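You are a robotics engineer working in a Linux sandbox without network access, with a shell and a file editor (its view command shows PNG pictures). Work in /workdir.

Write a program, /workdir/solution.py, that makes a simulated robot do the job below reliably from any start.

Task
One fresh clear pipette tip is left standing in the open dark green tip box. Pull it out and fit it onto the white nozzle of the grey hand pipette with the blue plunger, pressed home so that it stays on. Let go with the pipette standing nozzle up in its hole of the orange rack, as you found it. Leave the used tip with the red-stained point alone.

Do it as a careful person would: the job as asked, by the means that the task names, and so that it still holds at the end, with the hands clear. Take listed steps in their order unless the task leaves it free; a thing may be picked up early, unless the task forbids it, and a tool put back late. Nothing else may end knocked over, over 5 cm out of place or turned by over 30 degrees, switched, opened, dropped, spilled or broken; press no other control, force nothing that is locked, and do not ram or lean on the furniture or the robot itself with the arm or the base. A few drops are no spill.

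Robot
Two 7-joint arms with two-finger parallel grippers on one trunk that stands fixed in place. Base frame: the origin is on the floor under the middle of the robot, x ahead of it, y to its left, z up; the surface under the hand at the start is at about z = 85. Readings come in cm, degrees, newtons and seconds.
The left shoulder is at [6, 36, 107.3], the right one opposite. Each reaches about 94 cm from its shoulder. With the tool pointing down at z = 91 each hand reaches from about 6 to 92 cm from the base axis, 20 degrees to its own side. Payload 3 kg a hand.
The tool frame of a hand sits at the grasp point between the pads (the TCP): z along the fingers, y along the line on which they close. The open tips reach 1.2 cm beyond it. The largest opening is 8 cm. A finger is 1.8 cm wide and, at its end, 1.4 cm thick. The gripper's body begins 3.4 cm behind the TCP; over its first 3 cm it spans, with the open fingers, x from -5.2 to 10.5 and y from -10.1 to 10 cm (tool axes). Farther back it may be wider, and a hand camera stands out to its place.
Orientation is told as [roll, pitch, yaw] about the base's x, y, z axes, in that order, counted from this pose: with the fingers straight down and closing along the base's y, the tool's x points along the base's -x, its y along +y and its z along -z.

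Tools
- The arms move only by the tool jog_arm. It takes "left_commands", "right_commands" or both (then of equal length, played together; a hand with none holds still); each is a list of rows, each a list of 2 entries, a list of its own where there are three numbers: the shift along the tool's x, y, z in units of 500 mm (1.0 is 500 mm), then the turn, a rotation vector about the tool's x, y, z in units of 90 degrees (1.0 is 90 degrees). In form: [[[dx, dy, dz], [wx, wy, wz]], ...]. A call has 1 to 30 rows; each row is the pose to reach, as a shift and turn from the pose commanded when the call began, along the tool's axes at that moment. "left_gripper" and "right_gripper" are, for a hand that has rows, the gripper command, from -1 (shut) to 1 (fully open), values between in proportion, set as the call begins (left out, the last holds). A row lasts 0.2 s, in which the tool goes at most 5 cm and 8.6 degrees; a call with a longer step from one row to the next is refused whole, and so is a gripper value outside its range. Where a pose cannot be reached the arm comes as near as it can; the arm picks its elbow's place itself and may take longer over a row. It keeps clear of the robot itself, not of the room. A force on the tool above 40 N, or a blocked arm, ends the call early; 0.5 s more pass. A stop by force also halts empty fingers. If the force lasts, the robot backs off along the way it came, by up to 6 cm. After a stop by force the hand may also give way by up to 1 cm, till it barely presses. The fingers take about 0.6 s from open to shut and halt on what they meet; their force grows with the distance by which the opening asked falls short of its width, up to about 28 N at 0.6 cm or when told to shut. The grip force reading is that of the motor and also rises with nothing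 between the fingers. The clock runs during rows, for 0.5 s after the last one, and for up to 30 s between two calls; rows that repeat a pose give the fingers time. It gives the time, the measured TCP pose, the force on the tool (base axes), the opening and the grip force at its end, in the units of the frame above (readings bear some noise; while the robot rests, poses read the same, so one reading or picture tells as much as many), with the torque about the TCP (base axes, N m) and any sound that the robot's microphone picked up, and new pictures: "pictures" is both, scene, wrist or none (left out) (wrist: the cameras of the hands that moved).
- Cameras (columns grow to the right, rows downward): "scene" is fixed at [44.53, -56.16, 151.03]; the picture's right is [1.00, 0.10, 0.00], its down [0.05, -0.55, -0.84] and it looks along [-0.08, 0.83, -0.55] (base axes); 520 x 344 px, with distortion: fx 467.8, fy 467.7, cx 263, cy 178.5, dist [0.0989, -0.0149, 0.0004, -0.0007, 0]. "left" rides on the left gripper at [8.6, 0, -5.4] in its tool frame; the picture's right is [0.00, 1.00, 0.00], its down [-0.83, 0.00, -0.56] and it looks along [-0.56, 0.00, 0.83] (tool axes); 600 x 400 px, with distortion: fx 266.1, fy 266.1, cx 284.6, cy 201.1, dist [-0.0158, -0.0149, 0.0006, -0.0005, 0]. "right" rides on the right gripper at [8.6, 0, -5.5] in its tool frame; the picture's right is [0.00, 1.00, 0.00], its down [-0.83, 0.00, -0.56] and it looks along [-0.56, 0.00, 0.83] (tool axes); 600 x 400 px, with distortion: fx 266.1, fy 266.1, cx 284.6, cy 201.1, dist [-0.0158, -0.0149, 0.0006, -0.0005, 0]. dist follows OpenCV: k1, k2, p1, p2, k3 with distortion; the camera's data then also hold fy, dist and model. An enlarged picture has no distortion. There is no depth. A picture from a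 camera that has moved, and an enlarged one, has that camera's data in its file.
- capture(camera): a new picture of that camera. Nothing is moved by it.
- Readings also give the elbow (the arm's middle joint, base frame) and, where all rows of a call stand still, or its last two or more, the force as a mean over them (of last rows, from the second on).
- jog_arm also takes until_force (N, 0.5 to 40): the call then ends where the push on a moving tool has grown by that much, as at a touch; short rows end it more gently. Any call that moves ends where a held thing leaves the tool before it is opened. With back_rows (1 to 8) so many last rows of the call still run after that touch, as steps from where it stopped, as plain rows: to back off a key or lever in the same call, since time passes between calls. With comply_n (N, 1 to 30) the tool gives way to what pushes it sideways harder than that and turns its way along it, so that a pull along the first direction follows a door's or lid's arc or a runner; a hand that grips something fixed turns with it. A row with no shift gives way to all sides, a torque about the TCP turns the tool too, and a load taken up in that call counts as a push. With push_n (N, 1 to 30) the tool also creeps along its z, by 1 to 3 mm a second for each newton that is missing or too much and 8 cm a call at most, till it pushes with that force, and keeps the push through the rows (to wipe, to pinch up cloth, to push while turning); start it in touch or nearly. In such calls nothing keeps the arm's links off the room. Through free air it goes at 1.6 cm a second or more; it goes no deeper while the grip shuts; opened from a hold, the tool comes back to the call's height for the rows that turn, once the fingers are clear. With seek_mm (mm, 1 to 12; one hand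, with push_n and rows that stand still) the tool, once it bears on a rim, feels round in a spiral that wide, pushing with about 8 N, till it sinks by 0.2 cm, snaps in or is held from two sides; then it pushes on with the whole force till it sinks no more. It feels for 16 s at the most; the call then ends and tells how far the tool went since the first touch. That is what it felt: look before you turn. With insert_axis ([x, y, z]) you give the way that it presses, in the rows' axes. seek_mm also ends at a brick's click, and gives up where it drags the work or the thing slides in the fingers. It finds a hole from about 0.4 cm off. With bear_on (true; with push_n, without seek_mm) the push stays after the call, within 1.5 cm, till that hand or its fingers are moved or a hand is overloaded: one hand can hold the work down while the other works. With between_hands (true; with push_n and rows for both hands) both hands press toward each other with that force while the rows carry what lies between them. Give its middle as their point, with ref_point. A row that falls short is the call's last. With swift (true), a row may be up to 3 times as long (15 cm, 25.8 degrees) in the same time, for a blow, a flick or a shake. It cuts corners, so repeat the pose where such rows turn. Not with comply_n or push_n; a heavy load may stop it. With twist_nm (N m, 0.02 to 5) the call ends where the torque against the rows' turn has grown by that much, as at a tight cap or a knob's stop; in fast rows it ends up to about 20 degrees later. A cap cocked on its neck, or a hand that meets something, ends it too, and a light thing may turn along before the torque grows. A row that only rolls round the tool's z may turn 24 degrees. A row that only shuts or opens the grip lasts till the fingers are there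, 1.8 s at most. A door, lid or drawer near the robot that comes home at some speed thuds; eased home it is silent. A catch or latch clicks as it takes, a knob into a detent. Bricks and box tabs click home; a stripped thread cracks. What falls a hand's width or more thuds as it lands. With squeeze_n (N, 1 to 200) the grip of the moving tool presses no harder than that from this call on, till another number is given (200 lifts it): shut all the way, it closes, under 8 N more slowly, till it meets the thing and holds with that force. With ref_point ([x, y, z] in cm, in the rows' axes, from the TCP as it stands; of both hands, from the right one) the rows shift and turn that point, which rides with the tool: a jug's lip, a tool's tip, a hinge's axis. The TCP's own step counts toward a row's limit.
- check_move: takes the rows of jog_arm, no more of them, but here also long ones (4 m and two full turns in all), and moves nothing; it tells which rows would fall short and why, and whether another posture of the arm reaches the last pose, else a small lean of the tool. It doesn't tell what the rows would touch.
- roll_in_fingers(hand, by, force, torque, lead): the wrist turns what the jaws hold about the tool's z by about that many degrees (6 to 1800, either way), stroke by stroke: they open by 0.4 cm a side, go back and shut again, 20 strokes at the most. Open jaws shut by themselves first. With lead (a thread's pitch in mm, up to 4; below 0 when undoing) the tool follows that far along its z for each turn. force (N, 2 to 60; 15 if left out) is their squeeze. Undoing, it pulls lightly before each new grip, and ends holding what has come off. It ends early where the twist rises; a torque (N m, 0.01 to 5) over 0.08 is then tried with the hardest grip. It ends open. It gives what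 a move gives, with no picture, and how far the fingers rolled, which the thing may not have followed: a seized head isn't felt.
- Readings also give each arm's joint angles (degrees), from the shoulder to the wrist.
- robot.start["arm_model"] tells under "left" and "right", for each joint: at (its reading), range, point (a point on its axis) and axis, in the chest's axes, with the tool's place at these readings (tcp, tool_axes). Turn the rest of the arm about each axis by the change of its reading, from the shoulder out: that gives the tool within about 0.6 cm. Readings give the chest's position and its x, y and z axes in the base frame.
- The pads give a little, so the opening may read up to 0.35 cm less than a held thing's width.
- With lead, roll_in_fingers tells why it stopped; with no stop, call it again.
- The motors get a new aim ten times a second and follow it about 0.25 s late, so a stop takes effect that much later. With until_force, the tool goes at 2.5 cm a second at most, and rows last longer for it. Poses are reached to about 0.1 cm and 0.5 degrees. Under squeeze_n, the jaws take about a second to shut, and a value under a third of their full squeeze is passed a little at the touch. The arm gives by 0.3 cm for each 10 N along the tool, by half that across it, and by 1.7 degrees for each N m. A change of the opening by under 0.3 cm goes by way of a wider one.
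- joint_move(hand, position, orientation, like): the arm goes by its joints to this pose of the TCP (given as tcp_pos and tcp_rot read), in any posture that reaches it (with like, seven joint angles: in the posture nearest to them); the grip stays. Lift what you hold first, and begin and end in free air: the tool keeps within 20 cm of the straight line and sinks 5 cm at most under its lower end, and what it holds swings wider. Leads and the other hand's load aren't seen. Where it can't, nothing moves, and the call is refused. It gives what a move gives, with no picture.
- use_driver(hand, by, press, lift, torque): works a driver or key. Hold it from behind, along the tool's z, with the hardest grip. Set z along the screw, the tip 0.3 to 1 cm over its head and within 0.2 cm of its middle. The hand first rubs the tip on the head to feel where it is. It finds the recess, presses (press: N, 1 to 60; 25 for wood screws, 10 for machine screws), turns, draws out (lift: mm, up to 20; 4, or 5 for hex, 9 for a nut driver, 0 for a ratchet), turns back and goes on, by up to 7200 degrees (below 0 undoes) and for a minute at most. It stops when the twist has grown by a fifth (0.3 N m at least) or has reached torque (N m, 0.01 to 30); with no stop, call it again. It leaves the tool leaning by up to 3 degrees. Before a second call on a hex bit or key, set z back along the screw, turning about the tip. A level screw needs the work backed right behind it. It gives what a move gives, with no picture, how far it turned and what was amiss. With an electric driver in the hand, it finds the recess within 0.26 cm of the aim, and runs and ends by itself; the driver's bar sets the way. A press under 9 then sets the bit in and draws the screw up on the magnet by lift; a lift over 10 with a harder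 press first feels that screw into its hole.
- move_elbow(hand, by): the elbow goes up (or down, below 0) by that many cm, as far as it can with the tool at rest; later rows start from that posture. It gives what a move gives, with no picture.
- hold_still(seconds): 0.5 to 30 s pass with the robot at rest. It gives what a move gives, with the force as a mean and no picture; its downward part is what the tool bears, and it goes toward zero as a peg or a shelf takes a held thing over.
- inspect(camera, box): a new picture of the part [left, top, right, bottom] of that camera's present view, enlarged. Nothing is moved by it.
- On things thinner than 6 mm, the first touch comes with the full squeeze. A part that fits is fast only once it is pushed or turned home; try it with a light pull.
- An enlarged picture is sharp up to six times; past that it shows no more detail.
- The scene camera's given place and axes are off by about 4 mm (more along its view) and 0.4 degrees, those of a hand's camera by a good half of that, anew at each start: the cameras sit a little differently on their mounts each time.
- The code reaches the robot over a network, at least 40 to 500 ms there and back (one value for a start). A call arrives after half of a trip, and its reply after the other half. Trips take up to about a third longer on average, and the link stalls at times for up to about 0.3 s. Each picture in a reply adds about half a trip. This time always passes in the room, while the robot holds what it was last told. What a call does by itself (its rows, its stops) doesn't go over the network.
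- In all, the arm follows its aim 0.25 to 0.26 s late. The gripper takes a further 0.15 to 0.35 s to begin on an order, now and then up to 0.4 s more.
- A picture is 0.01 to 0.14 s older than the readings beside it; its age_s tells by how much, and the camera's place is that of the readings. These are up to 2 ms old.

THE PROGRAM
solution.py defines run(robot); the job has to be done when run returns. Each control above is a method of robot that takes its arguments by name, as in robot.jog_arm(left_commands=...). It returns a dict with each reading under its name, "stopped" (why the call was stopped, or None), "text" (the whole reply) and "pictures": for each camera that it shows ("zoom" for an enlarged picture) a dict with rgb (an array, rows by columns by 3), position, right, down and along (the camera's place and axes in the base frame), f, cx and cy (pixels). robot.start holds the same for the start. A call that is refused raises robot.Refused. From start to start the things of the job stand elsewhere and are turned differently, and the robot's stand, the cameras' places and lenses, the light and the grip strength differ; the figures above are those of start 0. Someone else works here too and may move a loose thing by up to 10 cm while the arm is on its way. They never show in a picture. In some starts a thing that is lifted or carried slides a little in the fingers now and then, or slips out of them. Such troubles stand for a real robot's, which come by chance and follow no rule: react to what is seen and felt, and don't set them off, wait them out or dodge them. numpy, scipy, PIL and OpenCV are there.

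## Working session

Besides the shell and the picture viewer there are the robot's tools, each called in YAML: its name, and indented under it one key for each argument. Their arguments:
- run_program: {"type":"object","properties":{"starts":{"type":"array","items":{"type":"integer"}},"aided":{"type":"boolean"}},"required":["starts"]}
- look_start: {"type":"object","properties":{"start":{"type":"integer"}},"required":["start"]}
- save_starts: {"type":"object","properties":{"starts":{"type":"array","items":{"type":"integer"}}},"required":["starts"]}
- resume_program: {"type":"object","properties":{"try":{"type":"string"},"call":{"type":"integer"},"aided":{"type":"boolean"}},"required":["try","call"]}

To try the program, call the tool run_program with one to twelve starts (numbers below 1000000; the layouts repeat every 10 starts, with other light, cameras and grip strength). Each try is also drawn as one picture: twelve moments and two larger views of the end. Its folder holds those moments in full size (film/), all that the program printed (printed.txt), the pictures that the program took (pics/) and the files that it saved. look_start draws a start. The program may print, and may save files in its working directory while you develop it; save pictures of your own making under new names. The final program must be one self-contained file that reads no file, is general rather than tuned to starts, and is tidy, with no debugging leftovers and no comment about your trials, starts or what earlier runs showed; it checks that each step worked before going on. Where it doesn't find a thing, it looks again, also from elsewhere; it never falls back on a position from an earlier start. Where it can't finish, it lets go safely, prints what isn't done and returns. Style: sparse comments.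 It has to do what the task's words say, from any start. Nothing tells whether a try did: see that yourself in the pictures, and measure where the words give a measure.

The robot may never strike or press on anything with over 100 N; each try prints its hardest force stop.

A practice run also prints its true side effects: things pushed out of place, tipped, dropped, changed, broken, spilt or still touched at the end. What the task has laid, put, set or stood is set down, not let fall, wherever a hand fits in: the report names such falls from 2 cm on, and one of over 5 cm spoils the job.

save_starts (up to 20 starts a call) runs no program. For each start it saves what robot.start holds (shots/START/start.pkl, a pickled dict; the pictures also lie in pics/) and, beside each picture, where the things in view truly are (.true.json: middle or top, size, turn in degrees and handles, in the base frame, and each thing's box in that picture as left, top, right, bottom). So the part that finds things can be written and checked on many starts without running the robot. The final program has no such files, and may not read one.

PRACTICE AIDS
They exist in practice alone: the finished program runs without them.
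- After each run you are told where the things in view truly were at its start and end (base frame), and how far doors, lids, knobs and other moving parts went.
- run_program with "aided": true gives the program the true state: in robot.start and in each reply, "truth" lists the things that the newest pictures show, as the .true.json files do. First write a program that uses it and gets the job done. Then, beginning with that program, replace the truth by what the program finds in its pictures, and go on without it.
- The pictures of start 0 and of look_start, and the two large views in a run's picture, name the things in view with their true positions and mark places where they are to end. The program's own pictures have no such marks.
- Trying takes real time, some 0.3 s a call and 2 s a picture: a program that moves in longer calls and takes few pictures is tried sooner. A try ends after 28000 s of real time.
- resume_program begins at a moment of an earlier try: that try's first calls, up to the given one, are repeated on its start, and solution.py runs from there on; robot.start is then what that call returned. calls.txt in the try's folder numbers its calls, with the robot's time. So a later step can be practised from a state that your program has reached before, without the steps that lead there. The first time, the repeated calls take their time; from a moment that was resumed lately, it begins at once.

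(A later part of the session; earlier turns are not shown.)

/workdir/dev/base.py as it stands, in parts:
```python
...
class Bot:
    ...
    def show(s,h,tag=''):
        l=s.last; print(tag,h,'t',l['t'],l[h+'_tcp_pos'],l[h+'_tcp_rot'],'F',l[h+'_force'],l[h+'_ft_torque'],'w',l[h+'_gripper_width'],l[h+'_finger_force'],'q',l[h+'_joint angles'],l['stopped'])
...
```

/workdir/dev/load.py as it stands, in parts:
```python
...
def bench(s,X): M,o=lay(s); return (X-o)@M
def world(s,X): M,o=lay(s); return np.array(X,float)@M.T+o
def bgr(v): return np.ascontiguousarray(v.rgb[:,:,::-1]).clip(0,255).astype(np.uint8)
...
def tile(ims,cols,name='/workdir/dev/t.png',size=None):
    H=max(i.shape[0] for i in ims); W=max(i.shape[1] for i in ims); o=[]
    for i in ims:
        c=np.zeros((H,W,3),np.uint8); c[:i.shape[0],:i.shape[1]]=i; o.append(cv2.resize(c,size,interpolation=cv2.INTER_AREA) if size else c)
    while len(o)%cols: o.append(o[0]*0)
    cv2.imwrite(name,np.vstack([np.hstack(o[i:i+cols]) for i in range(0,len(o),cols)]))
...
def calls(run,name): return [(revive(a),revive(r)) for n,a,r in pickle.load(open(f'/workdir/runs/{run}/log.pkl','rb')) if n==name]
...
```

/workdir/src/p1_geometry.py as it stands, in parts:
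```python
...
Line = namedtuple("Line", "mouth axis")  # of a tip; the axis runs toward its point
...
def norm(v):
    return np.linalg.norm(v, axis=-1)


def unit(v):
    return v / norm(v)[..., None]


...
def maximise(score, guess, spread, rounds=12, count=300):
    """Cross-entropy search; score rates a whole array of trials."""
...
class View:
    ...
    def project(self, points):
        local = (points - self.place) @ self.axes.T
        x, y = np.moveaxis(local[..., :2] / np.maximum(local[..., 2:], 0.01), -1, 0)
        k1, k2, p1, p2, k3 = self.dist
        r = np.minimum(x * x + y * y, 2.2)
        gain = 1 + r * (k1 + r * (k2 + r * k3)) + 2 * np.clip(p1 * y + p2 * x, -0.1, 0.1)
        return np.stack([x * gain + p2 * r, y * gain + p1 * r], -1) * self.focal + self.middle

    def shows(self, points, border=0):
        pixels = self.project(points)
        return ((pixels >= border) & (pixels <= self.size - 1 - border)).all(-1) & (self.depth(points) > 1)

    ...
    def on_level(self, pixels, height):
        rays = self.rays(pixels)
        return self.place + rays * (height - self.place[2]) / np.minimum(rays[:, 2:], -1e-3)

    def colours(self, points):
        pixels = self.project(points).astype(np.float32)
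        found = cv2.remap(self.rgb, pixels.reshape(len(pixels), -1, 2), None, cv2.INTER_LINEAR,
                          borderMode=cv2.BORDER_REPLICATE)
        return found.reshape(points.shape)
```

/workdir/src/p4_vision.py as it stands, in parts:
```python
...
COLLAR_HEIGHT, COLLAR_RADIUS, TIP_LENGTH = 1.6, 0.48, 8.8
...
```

run_program:
  starts: [0,1,2,4,5,7,13,15]
  aided: true

```text
start 0: the program ran to its end; ended at 256 s after 189 calls; force stops 0; side effects: none; picture: runs/023_start0/film.png
truly, at the start (base frame, cm): hand pipette middle [46.0, -1.6, 96.7], turned -90.0 degrees; glass vial middle [67.0, -11.6, 94.3], turned -110.0 degrees; glass vial middle [67.0, -13.2, 94.3], turned -73.0 degrees; glass vial middle [67.0, -16.4, 94.3], turned -99.0 degrees; glass vial middle [69.1, -11.6, 94.3], turned -107.0 degrees; glass vial middle [69.1, -13.2, 94.3], turned -70.0 degrees; fresh pipette tip middle [62.2, 23.0, 91.2], turned -90.0 degrees; glass vial middle [67.0, -21.3, 94.3], turned -88.0 degrees; glass vial middle [71.1, -11.6, 94.3], turned -104.0 degrees; glass vial middle [71.1, -13.2, 94.3], turned -67.0 degrees; glass vial middle [69.1, -21.3, 94.3], turned -85.0 degrees; tube rack middle [46.0, -10.0, 87.7], turned -90.0 degrees; glass vial middle [73.2, -13.2, 94.3], turned -64.0 degrees; vial rack middle [70.1, -18.5, 93.0], turned -90.0 degrees; glass vial middle [67.0, -26.1, 94.3], turned -77.0 degrees; carboy cap middle [75.5, 46.7, 103.4], turned -90.0 degrees
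truly, at the end (base frame, cm): hand pipette middle [46.0, -1.6, 96.7], turned -90.0 degrees; glass vial middle [67.0, -11.6, 94.3], turned -110.0 degrees; glass vial middle [67.0, -13.2, 94.3], turned -73.0 degrees; glass vial middle [67.0, -14.8, 94.3], turned -86.0 degrees; glass vial middle [69.1, -11.6, 94.3], turned -107.0 degrees; glass vial middle [67.0, -16.4, 94.3], turned -99.0 degrees; glass vial middle [69.1, -13.2, 94.3], turned -70.0 degrees; glass vial middle [69.1, -14.8, 94.3], turned -83.0 degrees; tube rack middle [46.0, -10.0, 87.7], turned -90.0 degrees; glass vial middle [71.1, -11.6, 94.3], turned -104.0 degrees; glass vial middle [69.1, -16.4, 94.3], turned -96.0 degrees; glass vial middle [71.1, -13.2, 94.3], turned -67.0 degrees; glass vial middle [71.1, -14.8, 94.3], turned -80.0 degrees; glass vial middle [71.1, -16.4, 94.3], turned -93.0 degrees; glass vial middle [73.2, -13.2, 94.3], turned -64.0 degrees; pipette plunger middle [46.0, -1.6, 85.7], slid to -0.0 (shut 0.0, open 1.4)
truly, parts that move: tip box lid turns from 0 (shut) to 115 (open) degrees: 110 at the start, 110 to 110 on the way, 110 at the end; pipette plunger slides from 0 (shut) to 14 (open) mm: -0 at the start, -0 to -0 on the way, -0 at the end
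work: the tip has left the fingers
   LOG.append(('fit_loose_tip', plain((views, guess)), None)); raise RuntimeError('stop')
                                                                ^^^^^^^^^^^^^^^^^^^^^^^^^^
RuntimeError: stop

start 1: the program ran to its end; ended at 247 s after 188 calls; force stops 0; side effects: none; picture: runs/023_start1/film.png
truly, at the start (base frame, cm): hand pipette middle [46.0, -1.6, 96.7], turned -90.0 degrees; glass vial middle [67.0, -22.9, 94.3], turned -101.0 degrees; glass vial middle [67.0, -14.8, 94.3], turned -86.0 degrees; glass vial middle [67.0, -24.5, 94.3], turned -64.0 degrees; glass vial middle [67.0, -26.1, 94.3], turned -77.0 degrees; glass vial middle [67.0, -11.6, 94.3], turned -110.0 degrees; vial rack middle [70.1, -18.5, 93.0], turned -90.0 degrees; sample pot cap middle [61.9, -34.6, 90.1], turned -90.0 degrees; glass bottle middle [71.4, -32.7, 92.1], turned -86.0 degrees; used pipette tip middle [56.7, -25.7, 85.3], turned -160.0 degrees; sample pot middle [61.9, -34.6, 87.7], turned -90.0 degrees; tube rack middle [46.0, -10.0, 87.7], turned -90.0 degrees; fresh pipette tip middle [62.2, 23.0, 91.2], turned -90.0 degrees
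truly, at the end (base frame, cm): hand pipette middle [46.0, -1.6, 96.7], turned -90.0 degrees; glass vial middle [67.0, -11.6, 94.3], turned -110.0 degrees; glass vial middle [67.0, -13.2, 94.3], turned -73.0 degrees; glass vial middle [67.0, -14.8, 94.3], turned -86.0 degrees; glass vial middle [69.1, -11.6, 94.3], turned -107.0 degrees; glass vial middle [67.0, -16.4, 94.3], turned -99.0 degrees; glass vial middle [69.1, -13.2, 94.3], turned -70.0 degrees; glass vial middle [69.1, -14.8, 94.3], turned -83.0 degrees; tube rack middle [46.0, -10.0, 87.7], turned -90.0 degrees; glass vial middle [71.1, -11.6, 94.3], turned -104.0 degrees; glass vial middle [69.1, -16.4, 94.3], turned -96.0 degrees; glass vial middle [71.1, -13.2, 94.3], turned -67.0 degrees; glass vial middle [71.1, -14.8, 94.3], turned -80.0 degrees; glass vial middle [71.1, -16.4, 94.3], turned -93.0 degrees; glass vial middle [73.2, -13.2, 94.3], turned -64.0 degrees; glass vial middle [73.2, -14.8, 94.3], turned -77.0 degrees
truly, parts that move: tip box lid turns from 0 (shut) to 115 (open) degrees: 110 at the start, 110 to 110.2 on the way, 110.2 at the end; pump switch turns from 0 (shut) to 24 (open) degrees: -0 at the start, -0 to -0 on the way, -0 at the end; pump speed dial turns from 0 (shut) to 180 (open) degrees: 120 at the start, 120 to 120 on the way, 120 at the end
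work: the tip has left the fingers
   LOG.append(('fit_loose_tip', plain((views, guess)), None)); raise RuntimeError('stop')
                                                                ^^^^^^^^^^^^^^^^^^^^^^^^^^
RuntimeError: stop

start 2: the program ran to its end; ended at 229 s after 186 calls; force stops 0; side effects: none; picture: runs/023_start2/film.png
truly, at the start (base frame, cm): hand pipette middle [66.8, -26.6, 96.7], turned -135.0 degrees; tube rack middle [60.8, -32.5, 87.7], turned -135.0 degrees; glass vial middle [68.9, -54.2, 94.3], turned -120.0 degrees; glass vial middle [67.7, -55.3, 94.3], turned -133.0 degrees; glass vial middle [70.0, -53.1, 94.3], turned -107.0 degrees; glass vial middle [66.6, -56.5, 94.3], turned -146.0 degrees; glass vial middle [71.2, -51.9, 94.3], turned -144.0 degrees; glass vial middle [72.3, -50.8, 94.3], turned -131.0 degrees; glass vial middle [73.5, -49.6, 94.3], turned -118.0 degrees; glass vial middle [70.3, -55.6, 94.3], turned -117.0 degrees; glass vial middle [69.2, -56.8, 94.3], turned -130.0 degrees; glass vial middle [71.5, -54.5, 94.3], turned -154.0 degrees
truly, at the end (base frame, cm): hand pipette middle [66.8, -26.6, 96.7], turned -135.0 degrees; tube rack middle [60.8, -32.5, 87.7], turned -135.0 degrees; glass vial middle [74.6, -48.5, 94.3], turned -155.0 degrees; glass vial middle [73.5, -49.6, 94.3], turned -118.0 degrees; glass vial middle [72.3, -50.8, 94.3], turned -131.0 degrees; glass vial middle [76.0, -49.9, 94.3], turned -152.0 degrees; glass vial middle [71.2, -51.9, 94.3], turned -144.0 degrees; glass vial middle [74.9, -51.1, 94.3], turned -115.0 degrees; glass vial middle [70.0, -53.1, 94.3], turned -107.0 degrees; glass vial middle [73.8, -52.2, 94.3], turned -128.0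 degrees; glass vial middle [77.5, -51.4, 94.3], turned -149.0 degrees; glass vial middle [72.6, -53.4, 94.3], turned -141.0 degrees; glass vial middle [68.9, -54.2, 94.3], turned -120.0 degrees; glass vial middle [76.4, -52.5, 94.3], turned -112.0 degrees; glass vial middle [71.5, -54.5, 94.3], turned -154.0 degrees; fresh pipette tip middle [78.8, -22.2, 85.3], turned 151.0 degrees
truly, parts that move: tip box lid turns from 0 (shut) to 115 (open) degrees: 110 at the start, 110 to 110.2 on the way, 110.2 at the end
work: the tip has left the fingers
   LOG.append(('fit_loose_tip', plain((views, guess)), None)); raise RuntimeError('stop')
                                                                ^^^^^^^^^^^^^^^^^^^^^^^^^^
RuntimeError: stop

start 4: the program ran to its end; ended at 267 s after 188 calls; force stops 0; side effects: none; picture: runs/023_start4/film.png
truly, at the start (base frame, cm): hand pipette middle [46.0, -1.6, 96.7], turned -90.0 degrees; glass vial middle [67.0, -21.3, 94.3], turned -88.0 degrees; glass vial middle [67.0, -19.7, 94.3], turned -75.0 degrees; glass vial middle [67.0, -22.9, 94.3], turned -101.0 degrees; glass vial middle [67.0, -18.0, 94.3], turned -62.0 degrees; glass vial middle [67.0, -24.5, 94.3], turned -64.0 degrees; glass vial middle [67.0, -16.4, 94.3], turned -99.0 degrees; glass vial middle [67.0, -26.1, 94.3], turned -77.0 degrees; glass vial middle [69.1, -21.3, 94.3], turned -85.0 degrees; glass vial middle [69.1, -19.7, 94.3], turned -72.0 degrees; glass vial middle [67.0, -14.8, 94.3], turned -86.0 degrees; glass vial middle [69.1, -18.0, 94.3], turned -109.0 degrees; glass vial middle [69.1, -16.4, 94.3], turned -96.0 degrees; glass vial middle [67.0, -13.2, 94.3], turned -73.0 degrees; glass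 vial middle [69.1, -14.8, 94.3], turned -83.0 degrees; glass vial middle [71.1, -21.3, 94.3], turned -82.0 degrees
truly, at the end (base frame, cm): hand pipette middle [46.0, -1.6, 96.7], turned -90.0 degrees; glass vial middle [67.0, -11.6, 94.3], turned -110.0 degrees; glass vial middle [67.0, -13.2, 94.3], turned -73.0 degrees; glass vial middle [67.0, -14.8, 94.3], turned -86.0 degrees; glass vial middle [69.1, -11.6, 94.3], turned -107.0 degrees; glass vial middle [69.1, -13.2, 94.3], turned -70.0 degrees; glass vial middle [69.1, -14.8, 94.3], turned -83.0 degrees; glass vial middle [71.1, -11.6, 94.3], turned -104.0 degrees; glass vial middle [71.1, -13.2, 94.3], turned -67.0 degrees; tube rack middle [46.0, -10.0, 87.7], turned -90.0 degrees; glass vial middle [71.1, -14.8, 94.3], turned -80.0 degrees; glass vial middle [73.2, -13.2, 94.3], turned -64.0 degrees; glass vial middle [73.2, -14.8, 94.3], turned -77.0 degrees; vial rack middle [70.1, -18.5, 93.0], turned -90.0 degrees; pipette plunger middle [46.0, -1.6, 85.7], slid to -0.0 (shut 0.0, open 1.4); fresh pipette tip middle [44.9, 7.6, 85.3], turned 89.0 degrees
truly, parts that move: pipette plunger slides from 0 (shut) to 14 (open) mm: -0 at the start, -0 to -0 on the way, -0 at the end; tip box lid turns from 0 (shut) to 115 (open) degrees: 110 at the start, 110 to 110.1 on the way, 110.1 at the end; shaker table slides from -3 (shut) to 3 (open) mm: 0 at the start, 0 to 0 on the way, 0 at the end; pump switch turns from 0 (shut) to 24 (open) degrees: -0 at the start, -0 to -0 on the way, -0 at the end
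work: the tip has left the fingers
   LOG.append(('fit_loose_tip', plain((views, guess)), None)); raise RuntimeError('stop')
                                                                ^^^^^^^^^^^^^^^^^^^^^^^^^^
RuntimeError: stop

start 5: the program ran to its end; ended at 261 s after 185 calls; force stops 0; side effects: none; picture: runs/023_start5/film.png
truly, at the start (base frame, cm): hand pipette middle [66.8, -26.6, 96.7], turned -135.0 degrees; glass vial middle [67.7, -55.3, 94.3], turned -133.0 degrees; tube rack middle [60.8, -32.5, 87.7], turned -135.0 degrees; glass vial middle [68.9, -54.2, 94.3], turned -120.0 degrees; glass vial middle [66.6, -56.5, 94.3], turned -146.0 degrees; glass vial middle [65.4, -57.6, 94.3], turned -109.0 degrees; glass vial middle [64.3, -58.8, 94.3], turned -122.0 degrees; glass vial middle [71.5, -54.5, 94.3], turned -154.0 degrees; sample pot cap middle [54.7, -61.1, 90.1], turned -135.0 degrees; glass vial middle [71.8, -57.1, 94.3], turned -114.0 degrees; vial rack middle [71.8, -55.6, 93.0], turned -135.0 degrees; used pipette tip middle [57.3, -51.2, 85.3], turned 155.0 degrees
truly, at the end (base frame, cm): hand pipette middle [66.8, -26.6, 96.7], turned -135.0 degrees; tube rack middle [60.8, -32.5, 87.7], turned -135.0 degrees; glass vial middle [74.6, -48.5, 94.3], turned -155.0 degrees; glass vial middle [73.5, -49.6, 94.3], turned -118.0 degrees; pipette plunger middle [66.8, -26.6, 85.7], slid to -0.0 (shut 0.0, open 1.4); glass vial middle [72.3, -50.8, 94.3], turned -131.0 degrees; glass vial middle [76.0, -49.9, 94.3], turned -152.0 degrees; glass vial middle [71.2, -51.9, 94.3], turned -144.0 degrees; glass vial middle [74.9, -51.1, 94.3], turned -115.0 degrees; glass vial middle [70.0,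 -53.1, 94.3], turned -107.0 degrees; glass vial middle [73.8, -52.2, 94.3], turned -128.0 degrees; glass vial middle [77.5, -51.4, 94.3], turned -149.0 degrees; glass vial middle [72.6, -53.4, 94.3], turned -141.0 degrees; glass vial middle [68.9, -54.2, 94.3], turned -120.0 degrees; glass vial middle [76.4, -52.5, 94.3], turned -112.0 degrees; fresh pipette tip middle [78.8, -26.9, 85.3], turned 66.0 degrees
truly, parts that move: pipette plunger slides from 0 (shut) to 14 (open) mm: -0 at the start, -0 to -0 on the way, -0 at the end; tip box lid turns from 0 (shut) to 115 (open) degrees: 110 at the start, 110 to 110.1 on the way, 110.1 at the end; shaker table slides from -3 (shut) to 3 (open) mm: 0 at the start, 0 to 0 on the way, 0 at the end; pump switch turns from 0 (shut) to 24 (open) degrees: -0 at the start, -0 to -0 on the way, -0 at the end
work: the tip has left the fingers
   LOG.append(('fit_loose_tip', plain((views, guess)), None)); raise RuntimeError('stop')
                                                                ^^^^^^^^^^^^^^^^^^^^^^^^^^
RuntimeError: stop

start 7: the program ran to its end; ended at 283 s after 186 calls; force stops 0; side effects: none; picture: runs/023_start7/film.png
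truly, at the start (base frame, cm): hand pipette middle [46.0, -1.6, 96.7], turned -90.0 degrees; glass vial middle [67.0, -13.2, 94.3], turned -73.0 degrees; glass vial middle [67.0, -14.8, 94.3], turned -86.0 degrees; glass vial middle [67.0, -11.5, 94.3], turned -110.0 degrees; glass vial middle [67.0, -19.6, 94.3], turned -75.0 degrees; glass vial middle [69.1, -13.2, 94.3], turned -70.0 degrees; glass vial middle [69.1, -14.8, 94.3], turned -83.0 degrees; glass vial middle [69.1, -16.4, 94.3], turned -96.0 degrees; glass vial middle [67.0, -21.3, 94.3], turned -88.0 degrees; glass vial middle [69.1, -18.0, 94.3], turned -109.0 degrees; glass vial middle [69.1, -19.6, 94.3], turned -72.0 degrees; glass vial middle [71.1, -13.2, 94.3], turned -67.0 degrees; glass vial middle [71.1, -14.8, 94.3], turned -80.0 degrees; glass vial middle [71.1, -11.5, 94.3], turned -104.0 degrees; glass vial middle [71.1, -16.4, 94.3], turned -93.0 degrees; glass vial middle [67.0, -24.5, 94.3], turned -64.0 degrees
truly, at the end (base frame, cm): hand pipette middle [46.0, -1.6, 96.7], turned -90.0 degrees; glass vial middle [67.0, -11.5, 94.3], turned -110.0 degrees; glass vial middle [67.0, -13.2, 94.3], turned -73.0 degrees; glass vial middle [67.0, -14.8, 94.3], turned -86.0 degrees; glass vial middle [69.1, -11.5, 94.3], turned -107.0 degrees; glass vial middle [69.1, -13.2, 94.3], turned -70.0 degrees; glass vial middle [69.1, -14.8, 94.3], turned -83.0 degrees; glass vial middle [71.1, -11.5, 94.3], turned -104.0 degrees; glass vial middle [69.1, -16.4, 94.3], turned -96.0 degrees; glass vial middle [71.1, -13.2, 94.3], turned -67.0 degrees; tube rack middle [46.0, -10.0, 87.7], turned -90.0 degrees; glass vial middle [71.1, -14.8, 94.3], turned -80.0 degrees; glass vial middle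 [71.1, -16.4, 94.3], turned -93.0 degrees; glass vial middle [69.1, -19.6, 94.3], turned -72.0 degrees; glass vial middle [73.2, -13.2, 94.3], turned -64.0 degrees; glass vial middle [73.2, -14.8, 94.3], turned -77.0 degrees
truly, parts that move: tip box lid turns from 0 (shut) to 115 (open) degrees: 110 at the start, 110 to 110 on the way, 110 at the end
work: the tip has left the fingers
   LOG.append(('fit_loose_tip', plain((views, guess)), None)); raise RuntimeError('stop')
                                                                ^^^^^^^^^^^^^^^^^^^^^^^^^^
RuntimeError: stop

start 13: the program ran to its end; ended at 306 s after 186 calls; force stops 0; side effects: none; picture: runs/023_start13/film.png
truly, at the start (base frame, cm): hand pipette middle [46.0, -1.6, 96.7], turned -90.0 degrees; glass vial middle [67.0, -18.0, 94.3], turned -62.0 degrees; glass vial middle [67.0, -21.3, 94.3], turned -88.0 degrees; glass vial middle [67.0, -22.9, 94.3], turned -101.0 degrees; glass vial middle [67.0, -14.8, 94.3], turned -86.0 degrees; glass vial middle [67.0, -24.5, 94.3], turned -64.0 degrees; glass vial middle [67.0, -11.5, 94.3], turned -110.0 degrees; glass vial middle [69.1, -19.6, 94.3], turned -72.0 degrees; glass vial middle [69.1, -21.3, 94.3], turned -85.0 degrees; glass vial middle [69.1, -16.4, 94.3], turned -96.0 degrees; glass vial middle [71.1, -19.6, 94.3], turned -69.0 degrees; vial rack middle [70.1, -18.5, 93.0], turned -90.0 degrees; tube rack middle [46.0, -10.0, 87.7], turned -90.0 degrees; sample pot cap middle [61.9, -34.6, 90.1], turned -90.0 degrees; used pipette tip middle [56.7, -25.7, 85.3], turned -160.0 degrees; sample pot middle [61.9, -34.6, 87.7], turned -90.0 degrees
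truly, at the end (base frame, cm): hand pipette middle [46.0, -1.6, 96.7], turned -90.0 degrees; fresh pipette tip middle [42.7, -6.0, 90.8], turned 116.0 degrees; glass vial middle [67.0, -11.5, 94.3], turned -110.0 degrees; glass vial middle [67.0, -13.2, 94.3], turned -73.0 degrees; glass vial middle [67.0, -14.8, 94.3], turned -86.0 degrees; glass vial middle [69.1, -11.5, 94.3], turned -107.0 degrees; glass vial middle [67.0, -16.4, 94.3], turned -99.0 degrees; glass vial middle [69.1, -13.2, 94.3], turned -70.0 degrees; glass vial middle [69.1, -14.8, 94.3], turned -83.0 degrees; glass vial middle [71.1, -11.5, 94.3], turned -104.0 degrees; tube rack middle [46.0, -10.0, 87.7], turned -90.0 degrees; glass vial middle [69.1, -16.4, 94.3], turned -96.0 degrees; glass vial middle [71.1, -13.2, 94.3], turned -67.0 degrees; glass vial middle [71.1, -14.8, 94.3], turned -80.0 degrees; glass vial middle [71.1, -16.4, 94.3], turned -93.0 degrees; glass vial middle [73.2, -13.2, 94.3], turned -64.0 degrees
truly, parts that move: tip box lid turns from 0 (shut) to 115 (open) degrees: 110 at the start, 110 to 110 on the way, 110 at the end; shaker table slides from -3 (shut) to 3 (open) mm: 0 at the start, 0 to 0 on the way, 0 at the end; pump switch turns from 0 (shut) to 24 (open) degrees: -0 at the start, -0 to -0 on the way, -0 at the end; pump speed dial turns from 0 (shut) to 180 (open) degrees: 120 at the start, 120 to 120 on the way, 120 at the end
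work: the tip has left the fingers
   LOG.append(('fit_loose_tip', plain((views, guess)), None)); raise RuntimeError('stop')
                                                                ^^^^^^^^^^^^^^^^^^^^^^^^^^
RuntimeError: stop

start 15: the program ran to its end; ended at 246 s after 187 calls; force stops 0; side effects: none; picture: runs/023_start15/film.png
truly, at the start (base frame, cm): hand pipette middle [66.8, -26.6, 96.7], turned -135.0 degrees; sample pot cap middle [54.7, -61.1, 90.1], turned -135.0 degrees; vial rack middle [71.8, -55.6, 93.0], turned -135.0 degrees; sample pot middle [54.7, -61.1, 87.7], turned -135.0 degrees
truly, at the end (base frame, cm): hand pipette middle [66.8, -26.6, 96.7], turned -135.0 degrees; tube rack middle [60.8, -32.5, 87.7], turned -135.0 degrees; glass vial middle [74.6, -48.5, 94.3], turned -155.0 degrees; glass vial middle [73.5, -49.6, 94.3], turned -118.0 degrees; glass vial middle [72.3, -50.8, 94.3], turned -131.0 degrees; glass vial middle [76.0, -49.9, 94.3], turned -152.0 degrees; glass vial middle [71.2, -51.9, 94.3], turned -144.0 degrees; glass vial middle [74.9, -51.1, 94.3], turned -115.0 degrees; glass vial middle [70.0, -53.1, 94.3], turned -107.0 degrees; glass vial middle [73.8, -52.2, 94.3], turned -128.0 degrees; glass vial middle [77.5, -51.4, 94.3], turned -149.0 degrees; glass vial middle [72.6, -53.4, 94.3], turned -141.0 degrees; glass vial middle [68.9, -54.2, 94.3], turned -120.0 degrees; glass vial middle [76.4, -52.5, 94.3], turned -112.0 degrees; glass vial middle [71.5, -54.5, 94.3], turned -154.0 degrees; glass vial middle [75.2, -53.7, 94.3], turned -125.0 degrees
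truly, parts that move: tip box lid turns from 0 (shut) to 115 (open) degrees: 110 at the start, 110 to 110.1 on the way, 110.1 at the end; shaker table slides from -3 (shut) to 3 (open) mm: 0 at the start, 0 to 0 on the way, 0 at the end; pump switch turns from 0 (shut) to 24 (open) degrees: -0 at the start, -0 to -0 on the way, -0 at the end; pump speed dial turns from 0 (shut) to 180 (open) degrees: 120 at the start, 120 to 120 on the way, 120 at the end
work: the tip has left the fingers
   LOG.append(('fit_loose_tip', plain((views, guess)), None)); raise RuntimeError('stop')
                                                                ^^^^^^^^^^^^^^^^^^^^^^^^^^
RuntimeError: stop
```

```bash
cd /workdir; for s in 0 1 2 4 5 7 13 15; do echo == $s; grep -B1 DROP runs/023_start$s/notes.txt | head -1| cut -c1-60; grep TRUTH runs/023_start$s/notes.txt | cut -c1-200;  done; cat > dev/t_i.py <<'E'
exec(open('/workdir/dev/load.py').read())
ims=[]
for s in (0,1,2,4,5,7,13,15):
    (b,a,z),r=calls(f'023_start{s}','new_streaks')[0]
    v=a[-1]; c=v.project(world(s,[56,10,85])).astype(int); x0=np.clip(c[0]-130,0,340); y0=np.clip(c[1]-130,0,140)
    ims.append(cv2.resize(bgr(v)[y0:y0+260,x0:x0+260],None,fx=1.6,fy=1.6,interpolation=cv2.INTER_CUBIC))
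    print(s,[round(float(norm(p.place-q.place)),2) for p,q in zip(a,b)], bench(s,v.place))
tile(ims,4)
E
python dev/t_i.py
```

```text
== 0
85 132.3 joint right [54.42, -1.19, 118.05] F [-0.2, -0.4, 0
TRUTH {'name': 'fresh pipette tip', 'centre': [58.5, 8.7, 85.3], 'size': [1.0, 1.0, 8.8], 'yaw': 32.0, 'tilt': 93, 'foot_top_z': [84.4, 86.2]}
== 1
80 123.5 joint right [61.21, 14.69, 113.57] F [0.1, 0.3, -1.
TRUTH {'name': 'fresh pipette tip', 'centre': [81.8, 12.7, 85.3], 'size': [1.0, 1.0, 8.8], 'yaw': -100.0, 'tilt': 93, 'foot_top_z': [84.4, 86.2]}
== 2
82 119.3 joint right [75.36, -34.7, 119.97] F [0.1, -0.3, -0
TRUTH {'name': 'fresh pipette tip', 'centre': [78.8, -22.2, 85.3], 'size': [1.0, 1.0, 8.8], 'yaw': 151.0, 'tilt': 93, 'foot_top_z': [84.4, 86.2]}
== 4
85 140.0 joint right [50.18, -2.95, 117.11] F [-0.8, 0.4, -0
TRUTH {'name': 'fresh pipette tip', 'centre': [44.9, 7.6, 85.3], 'size': [1.0, 1.0, 8.8], 'yaw': 89.0, 'tilt': 93, 'foot_top_z': [84.4, 86.2]}
== 5
81 130.9 joint right [79.54, -30.21, 115.01] F [0.6, -0.8, -
TRUTH {'name': 'fresh pipette tip', 'centre': [78.8, -26.9, 85.3], 'size': [1.0, 1.0, 8.8], 'yaw': 66.0, 'tilt': 93, 'foot_top_z': [84.4, 86.2]}
== 7
82 142.1 joint right [56.15, -2.86, 118.1] F [-0.7, 0.0, -0.
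TRUTH {'name': 'fresh pipette tip', 'centre': [52.0, -1.3, 118.8], 'size': [1.0, 1.0, 8.8], 'yaw': -100.0, 'tilt': 78, 'foot_top_z': [117.3, 120.3]}
== 13
86 159.3 joint right [47.6, -5.55, 118.06] F [0.6, -0.9, 1.4
TRUTH {'name': 'fresh pipette tip', 'centre': [42.7, -6.0, 90.8], 'size': [1.0, 1.0, 8.8], 'yaw': 116.0, 'tilt': 93, 'foot_top_z': [89.9, 91.7]}
== 15
85 129.0 joint right [68.16, -30.35, 118.15] F [-0.4, -0.4, 
TRUTH {'name': 'fresh pipette tip', 'centre': [83.8, -30.6, 85.3], 'size': [1.0, 1.0, 8.8], 'yaw': 84.0, 'tilt': 93, 'foot_top_z': [84.4, 86.2]}
0 [0.15, 0.09, 0.12, 0.06, 0.17, 0.17] [ 56.   -13.64 131.53]
1 [0.27, 0.28, 0.35, 0.16, 0.19, 0.45] [ 56.03 -13.49 131.48]
2 [0.16, 0.22, 0.18, 0.08, 0.33, 0.4] [ 49.07 -12.73 131.68]
4 [0.08, 0.13, 0.21, 0.03, 0.16, 0.23] [ 57.79 -13.93 131.49]
5 [0.22, 0.25, 0.31, 0.32, 0.09, 0.24] [ 49.55 -13.35 131.5 ]
7 [0.17, 0.19, 0.21, 0.08, 0.1, 0.18] [ 57.65 -13.38 131.42]
13 [0.07, 0.17, 0.13, 0.14, 0.15, 0.17] [ 56.39 -14.34 131.88]
15 [0.2, 0.45, 0.21, 0.25, 0.27, 0.19] [ 49.03 -13.01 131.42]
```

View /workdir/dev/t.png

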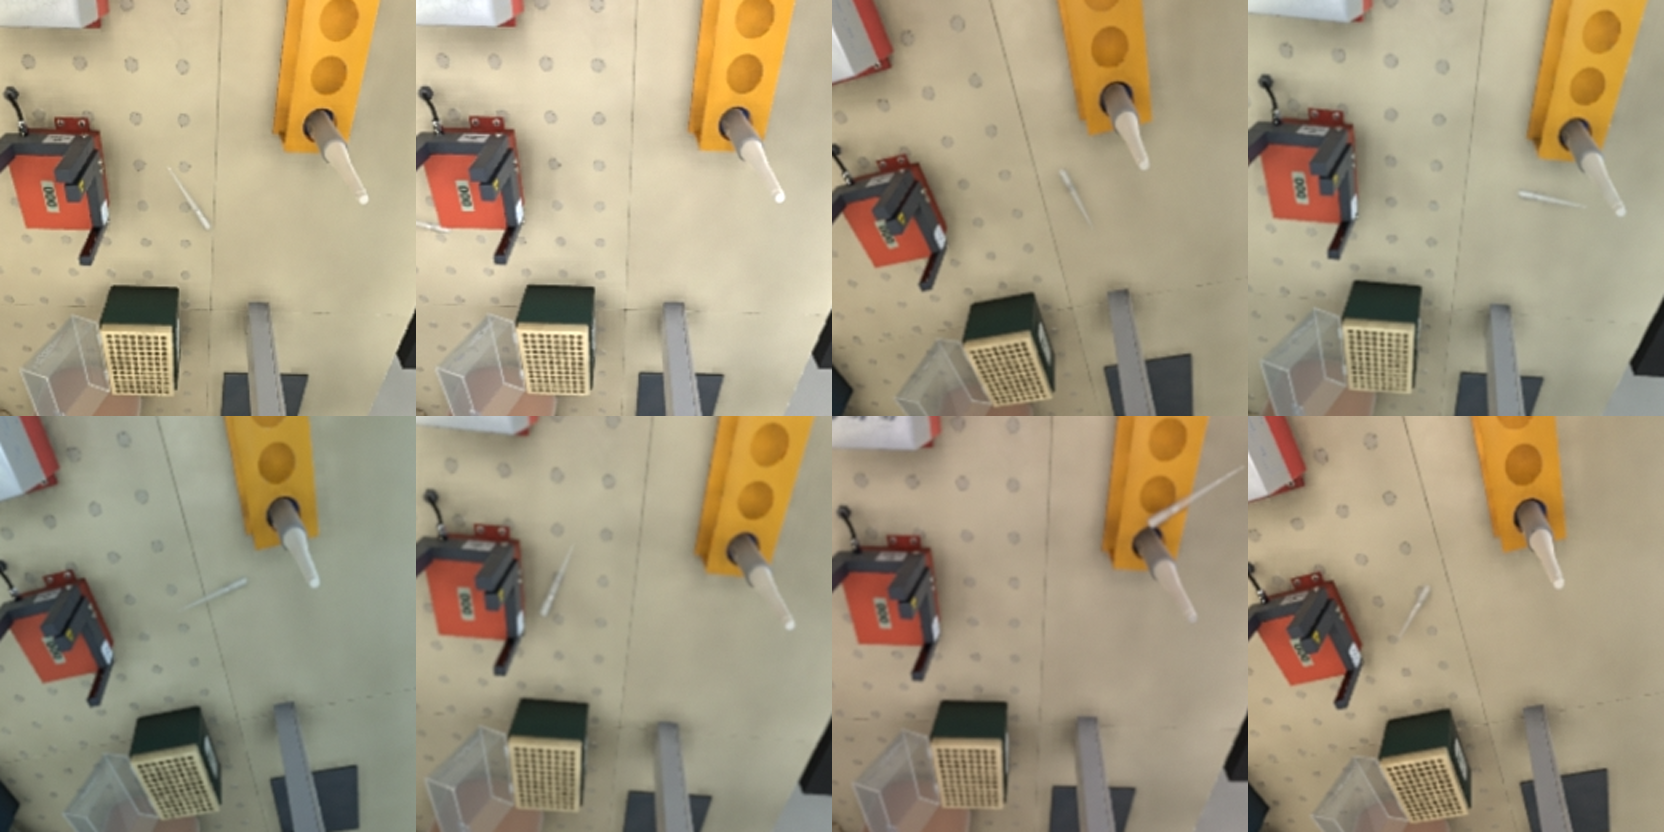

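```bash
cd /workdir; cat > dev/t_i.py <<'E'
exec(open('/workdir/dev/load.py').read())
ims=[]
for s in (0,1,2,4,5,13,15):
    (vs,g),r=calls(f'023_start{s}','fit_loose_tip')[0]
    ims+= [bgr(v) for v in vs][:2 if s in (1,13) else 1]
tile(ims,3,size=(500,330))
E
python dev/t_i.py
```

```text
(no output)
```

View /workdir/dev/t.png

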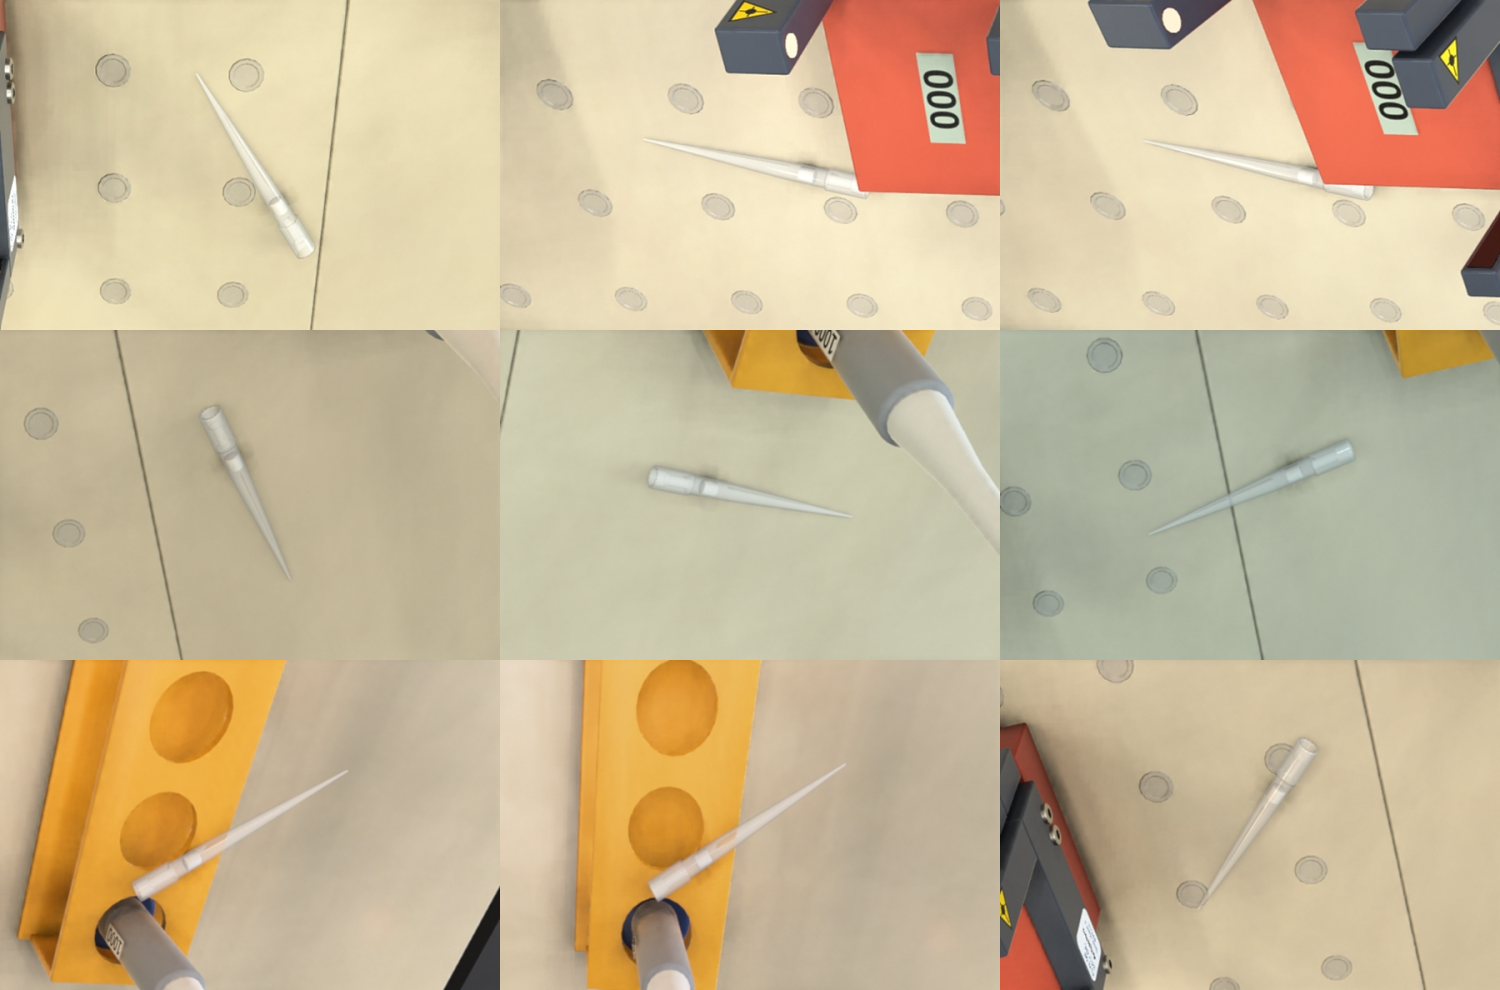

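```bash
cd /workdir; cat > src/p5b_loose.py <<'E'
def paler(before, after, level):
    """The later view, with by how much each pixel has gained in blue."""
    pixels = np.indices(after.size).T
    was = before.colours(after.on_level(pixels, level).reshape(after.rgb.shape))
    was, now = (np.log(cv2.GaussianBlur(rgb[..., 2], (0, 0), 0.7) + 30) for rgb in (was, after.rgb))
    was += cv2.GaussianBlur(np.clip(now - was, -0.1, 0.1), (0, 0), 10)
    view = copy(after)
    view.rgb = np.dstack([np.clip(now - cv2.dilate(was, np.ones((3, 3))), 0, 0.1) * 10] * 3)
    return view


def new_streaks(before, after, bench):
    """Lines along which the later views agree on something pale that the earlier ones did not show."""
    views = [paler(*pair, bench + 2) for pair in zip(before, after)]

    def gain(points):
        return np.mean([np.sqrt(view.colours(points)[..., 0] * view.shows(points, 3)) for view in views], 0)

    def streaks(trials, count=12):
        return trials[..., None, :3] + np.linspace(-3.5, 3.5, count)[:, None] * unit(trials[..., None, 3:])

    pixels = np.argwhere(views[-1].rgb[..., 0] > 0.3)[:20000, ::-1]
    if not len(pixels):
        return []
    spots = np.stack([views[-1].on_level(pixels, bench + height) for height in np.arange(0.4, 14, 0.7)], 1)
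    spots, gains = spots.reshape(-1, 3), gain(spots).ravel()
    found = []
    while len(found) < 12 and gains.max() > 0.5:
        spot = spots[gains.argmax()]
        best, rate = maximise(lambda trials: gain(streaks(trials)).mean(1), [*spot, 0.01, 0, 0], [1, 1, 0.5, 1, 1, 0.2])
        gains[cKDTree([spot, *streaks(best)]).query(spots)[0] < 2.5] = 0
        found.append((rate, Line(best[:3] - TIP_LENGTH / 2 * unit(best[3:]), unit(best[3:]))))
    return [(rate, line) for rate, line in sorted(found, key=lambda option: -option[0])[:3] if rate > 0.2]


E
cat > dev/t_i.py <<'E'
exec(open('/workdir/dev/load.py').read())
ims=[]
for s in (0,1,2,4,5,7,13,15):
    (b,a,z),r=calls(f'023_start{s}','new_streaks')[0]
    t=time.time(); f=new_streaks(b,a,z); print(s,'true',r[0].mouth+4.4*r[0].axis, '%.1fs'%(time.time()-t))
    for q,l in f: print('    %.2f'%q,l.mouth+4.4*l.axis,l.axis)
    ims.append((paler(b[-1],a[-1],z+2).rgb*255).astype(np.uint8))
    st=[x[0][0] for x in calls(f'023_start{s}','stereo')]
    for k in (0,1):
        for q,l in new_streaks(st[k],st[k+3],z)[:2]: print('      home',k,'%.2f'%q,l.mouth+4.4*l.axis,l.axis)
tile(ims[:6],3,size=(500,330))
E
python dev/t_i.py
```

```text
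0 true [58.5  8.7 85.3] 0.9s
    0.99 [57.6  10.2  84.92] [ 0.35 -0.83  0.44]
    0.99 [56.65 11.49 85.22] [ 0.04  0.48 -0.88]
    0.99 [57.62 10.34 84.65] [-0.35  0.83 -0.44]
      home 0 0.88 [58.76  8.22 85.11] [ 0.49  0.58 -0.65]
      home 0 0.88 [58.72  8.17 85.16] [ 0.49  0.58 -0.65]
      home 1 0.80 [56.55 11.25 85.07] [-0.53  0.37  0.76]
      home 1 0.75 [57.35  9.76 85.27] [ 0.53 -0.42 -0.74]
1 true [81.8 12.7 85.3] 0.7s
    0.91 [80.1  12.94 85.13] [-0.43 -0.45  0.78]
    0.91 [80.11 12.96 85.09] [-0.43 -0.45  0.78]
    0.91 [80.12 12.96 85.09] [ 0.44  0.45 -0.78]
      home 0 0.65 [59.63 25.11 97.69] [ 0.44  0.77 -0.46]
      home 0 0.64 [64.6  28.5  92.47] [-0.45 -0.75  0.49]
      home 1 0.56 [ 68.55 -12.62  98.01] [-0.59  0.66  0.46]
2 true [ 78.8 -22.2  85.3] 0.9s
    0.93 [ 77.81 -23.85  85.53] [-0.51 -0.69  0.51]
    0.93 [ 77.8  -23.86  85.6 ] [-0.52 -0.69  0.51]
    0.93 [ 78.03 -23.49  85.53] [ 0.52  0.73 -0.44]
      home 0 0.53 [ 153.02 -105.6    86.8 ] [-0.83  0.47  0.31]
      home 0 0.46 [ 75.5  -55.46  96.11] [ 0.8  -0.33 -0.51]
      home 1 0.86 [ 77.53 -25.36  85.03] [-0.57  0.64  0.51]
      home 1 0.86 [ 77.51 -25.33  85.05] [-0.57  0.64  0.51]
4 true [44.9  7.6 85.3] 0.8s
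    0.99 [46.57  7.03 85.7 ] [ 0.73 -0.33  0.59]
    0.99 [46.58  7.07 85.58] [ 0.73 -0.34  0.6 ]
    0.99 [46.54  7.05 85.65] [-0.74  0.33 -0.58]
      home 0 0.96 [45.08  7.9  84.85] [-0.32 -0.63  0.71]
      home 0 0.96 [46.31  7.13 85.59] [ 0.83  0.34 -0.44]
      home 1 0.51 [47.56 -2.03 89.16] [ 0.4  -0.61 -0.68]
      home 1 0.51 [45.51  7.46 85.62] [ 0.97 -0.23 -0.12]
5 true [ 78.8 -26.9  85.3] 0.8s
    0.89 [ 75.48 -25.22  85.32] [-0.3  -0.22  0.93]
    0.89 [ 75.51 -25.21  85.26] [ 0.3   0.23 -0.93]
    0.88 [ 75.55 -25.22  85.11] [-0.3  -0.23  0.92]
      home 0 0.98 [38726.97 64531.33  2779.32] [-0.58 -0.81 -0.03]
      home 0 0.98 [38117.1  63514.18  2737.68] [-0.5  -0.87 -0.02]
7 true [ 52.   -1.3 118.8] 0.6s
    1.00 [64.84  7.3  84.69] [ 0.32  0.83 -0.45]
    1.00 [64.84  7.29 84.73] [-0.32 -0.83  0.45]
    1.00 [64.84  7.3  84.7 ] [ 0.32  0.83 -0.45]
      home 0 1.00 [64.83  7.93 85.47] [ 0.55  0.62 -0.55]
      home 0 1.00 [64.81  7.98 85.54] [-0.54 -0.6   0.6 ]
      home 1 1.00 [65.23  7.36 85.05] [ 0.39 -0.67 -0.63]
      home 1 1.00 [65.04  8.49 85.75] [-0.6   0.4   0.69]
13 true [42.7 -6.  90.8] 0.9s
    1.00 [43.65 -5.63 90.99] [0.84 0.53 0.11]
    1.00 [43.61 -5.7  91.05] [0.84 0.49 0.23]
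    1.00 [43.87 -4.56 88.94] [-0.39 -0.58  0.71]
      home 0 1.00 [45.01 -3.78 87.82] [0.83 0.55 0.03]
      home 0 1.00 [44.36 -4.69 89.55] [-0.78 -0.62  0.07]
      home 1 1.00 [44.59 -8.01 88.36] [ 0.84 -0.19 -0.51]
      home 1 1.00 [44.66 -8.32 87.99] [0.3  0.8  0.52]
15 true [ 83.8 -30.6  85.3] 0.7s
    0.93 [ 82.61 -30.8   85.43] [-0.95 -0.04  0.3 ]
    0.93 [ 82.58 -30.8   85.46] [-0.95 -0.04  0.31]
    0.93 [ 82.63 -30.79  85.38] [-0.95 -0.05  0.3 ]
      home 0 0.64 [103.24 -17.9   93.14] [ 0.85  0.21 -0.48]
      home 0 0.64 [103.3  -17.87  93.09] [ 0.85  0.2  -0.49]
      home 1 0.50 [ 71.   -59.15  96.62] [ 0.42 -0.84 -0.34]
```

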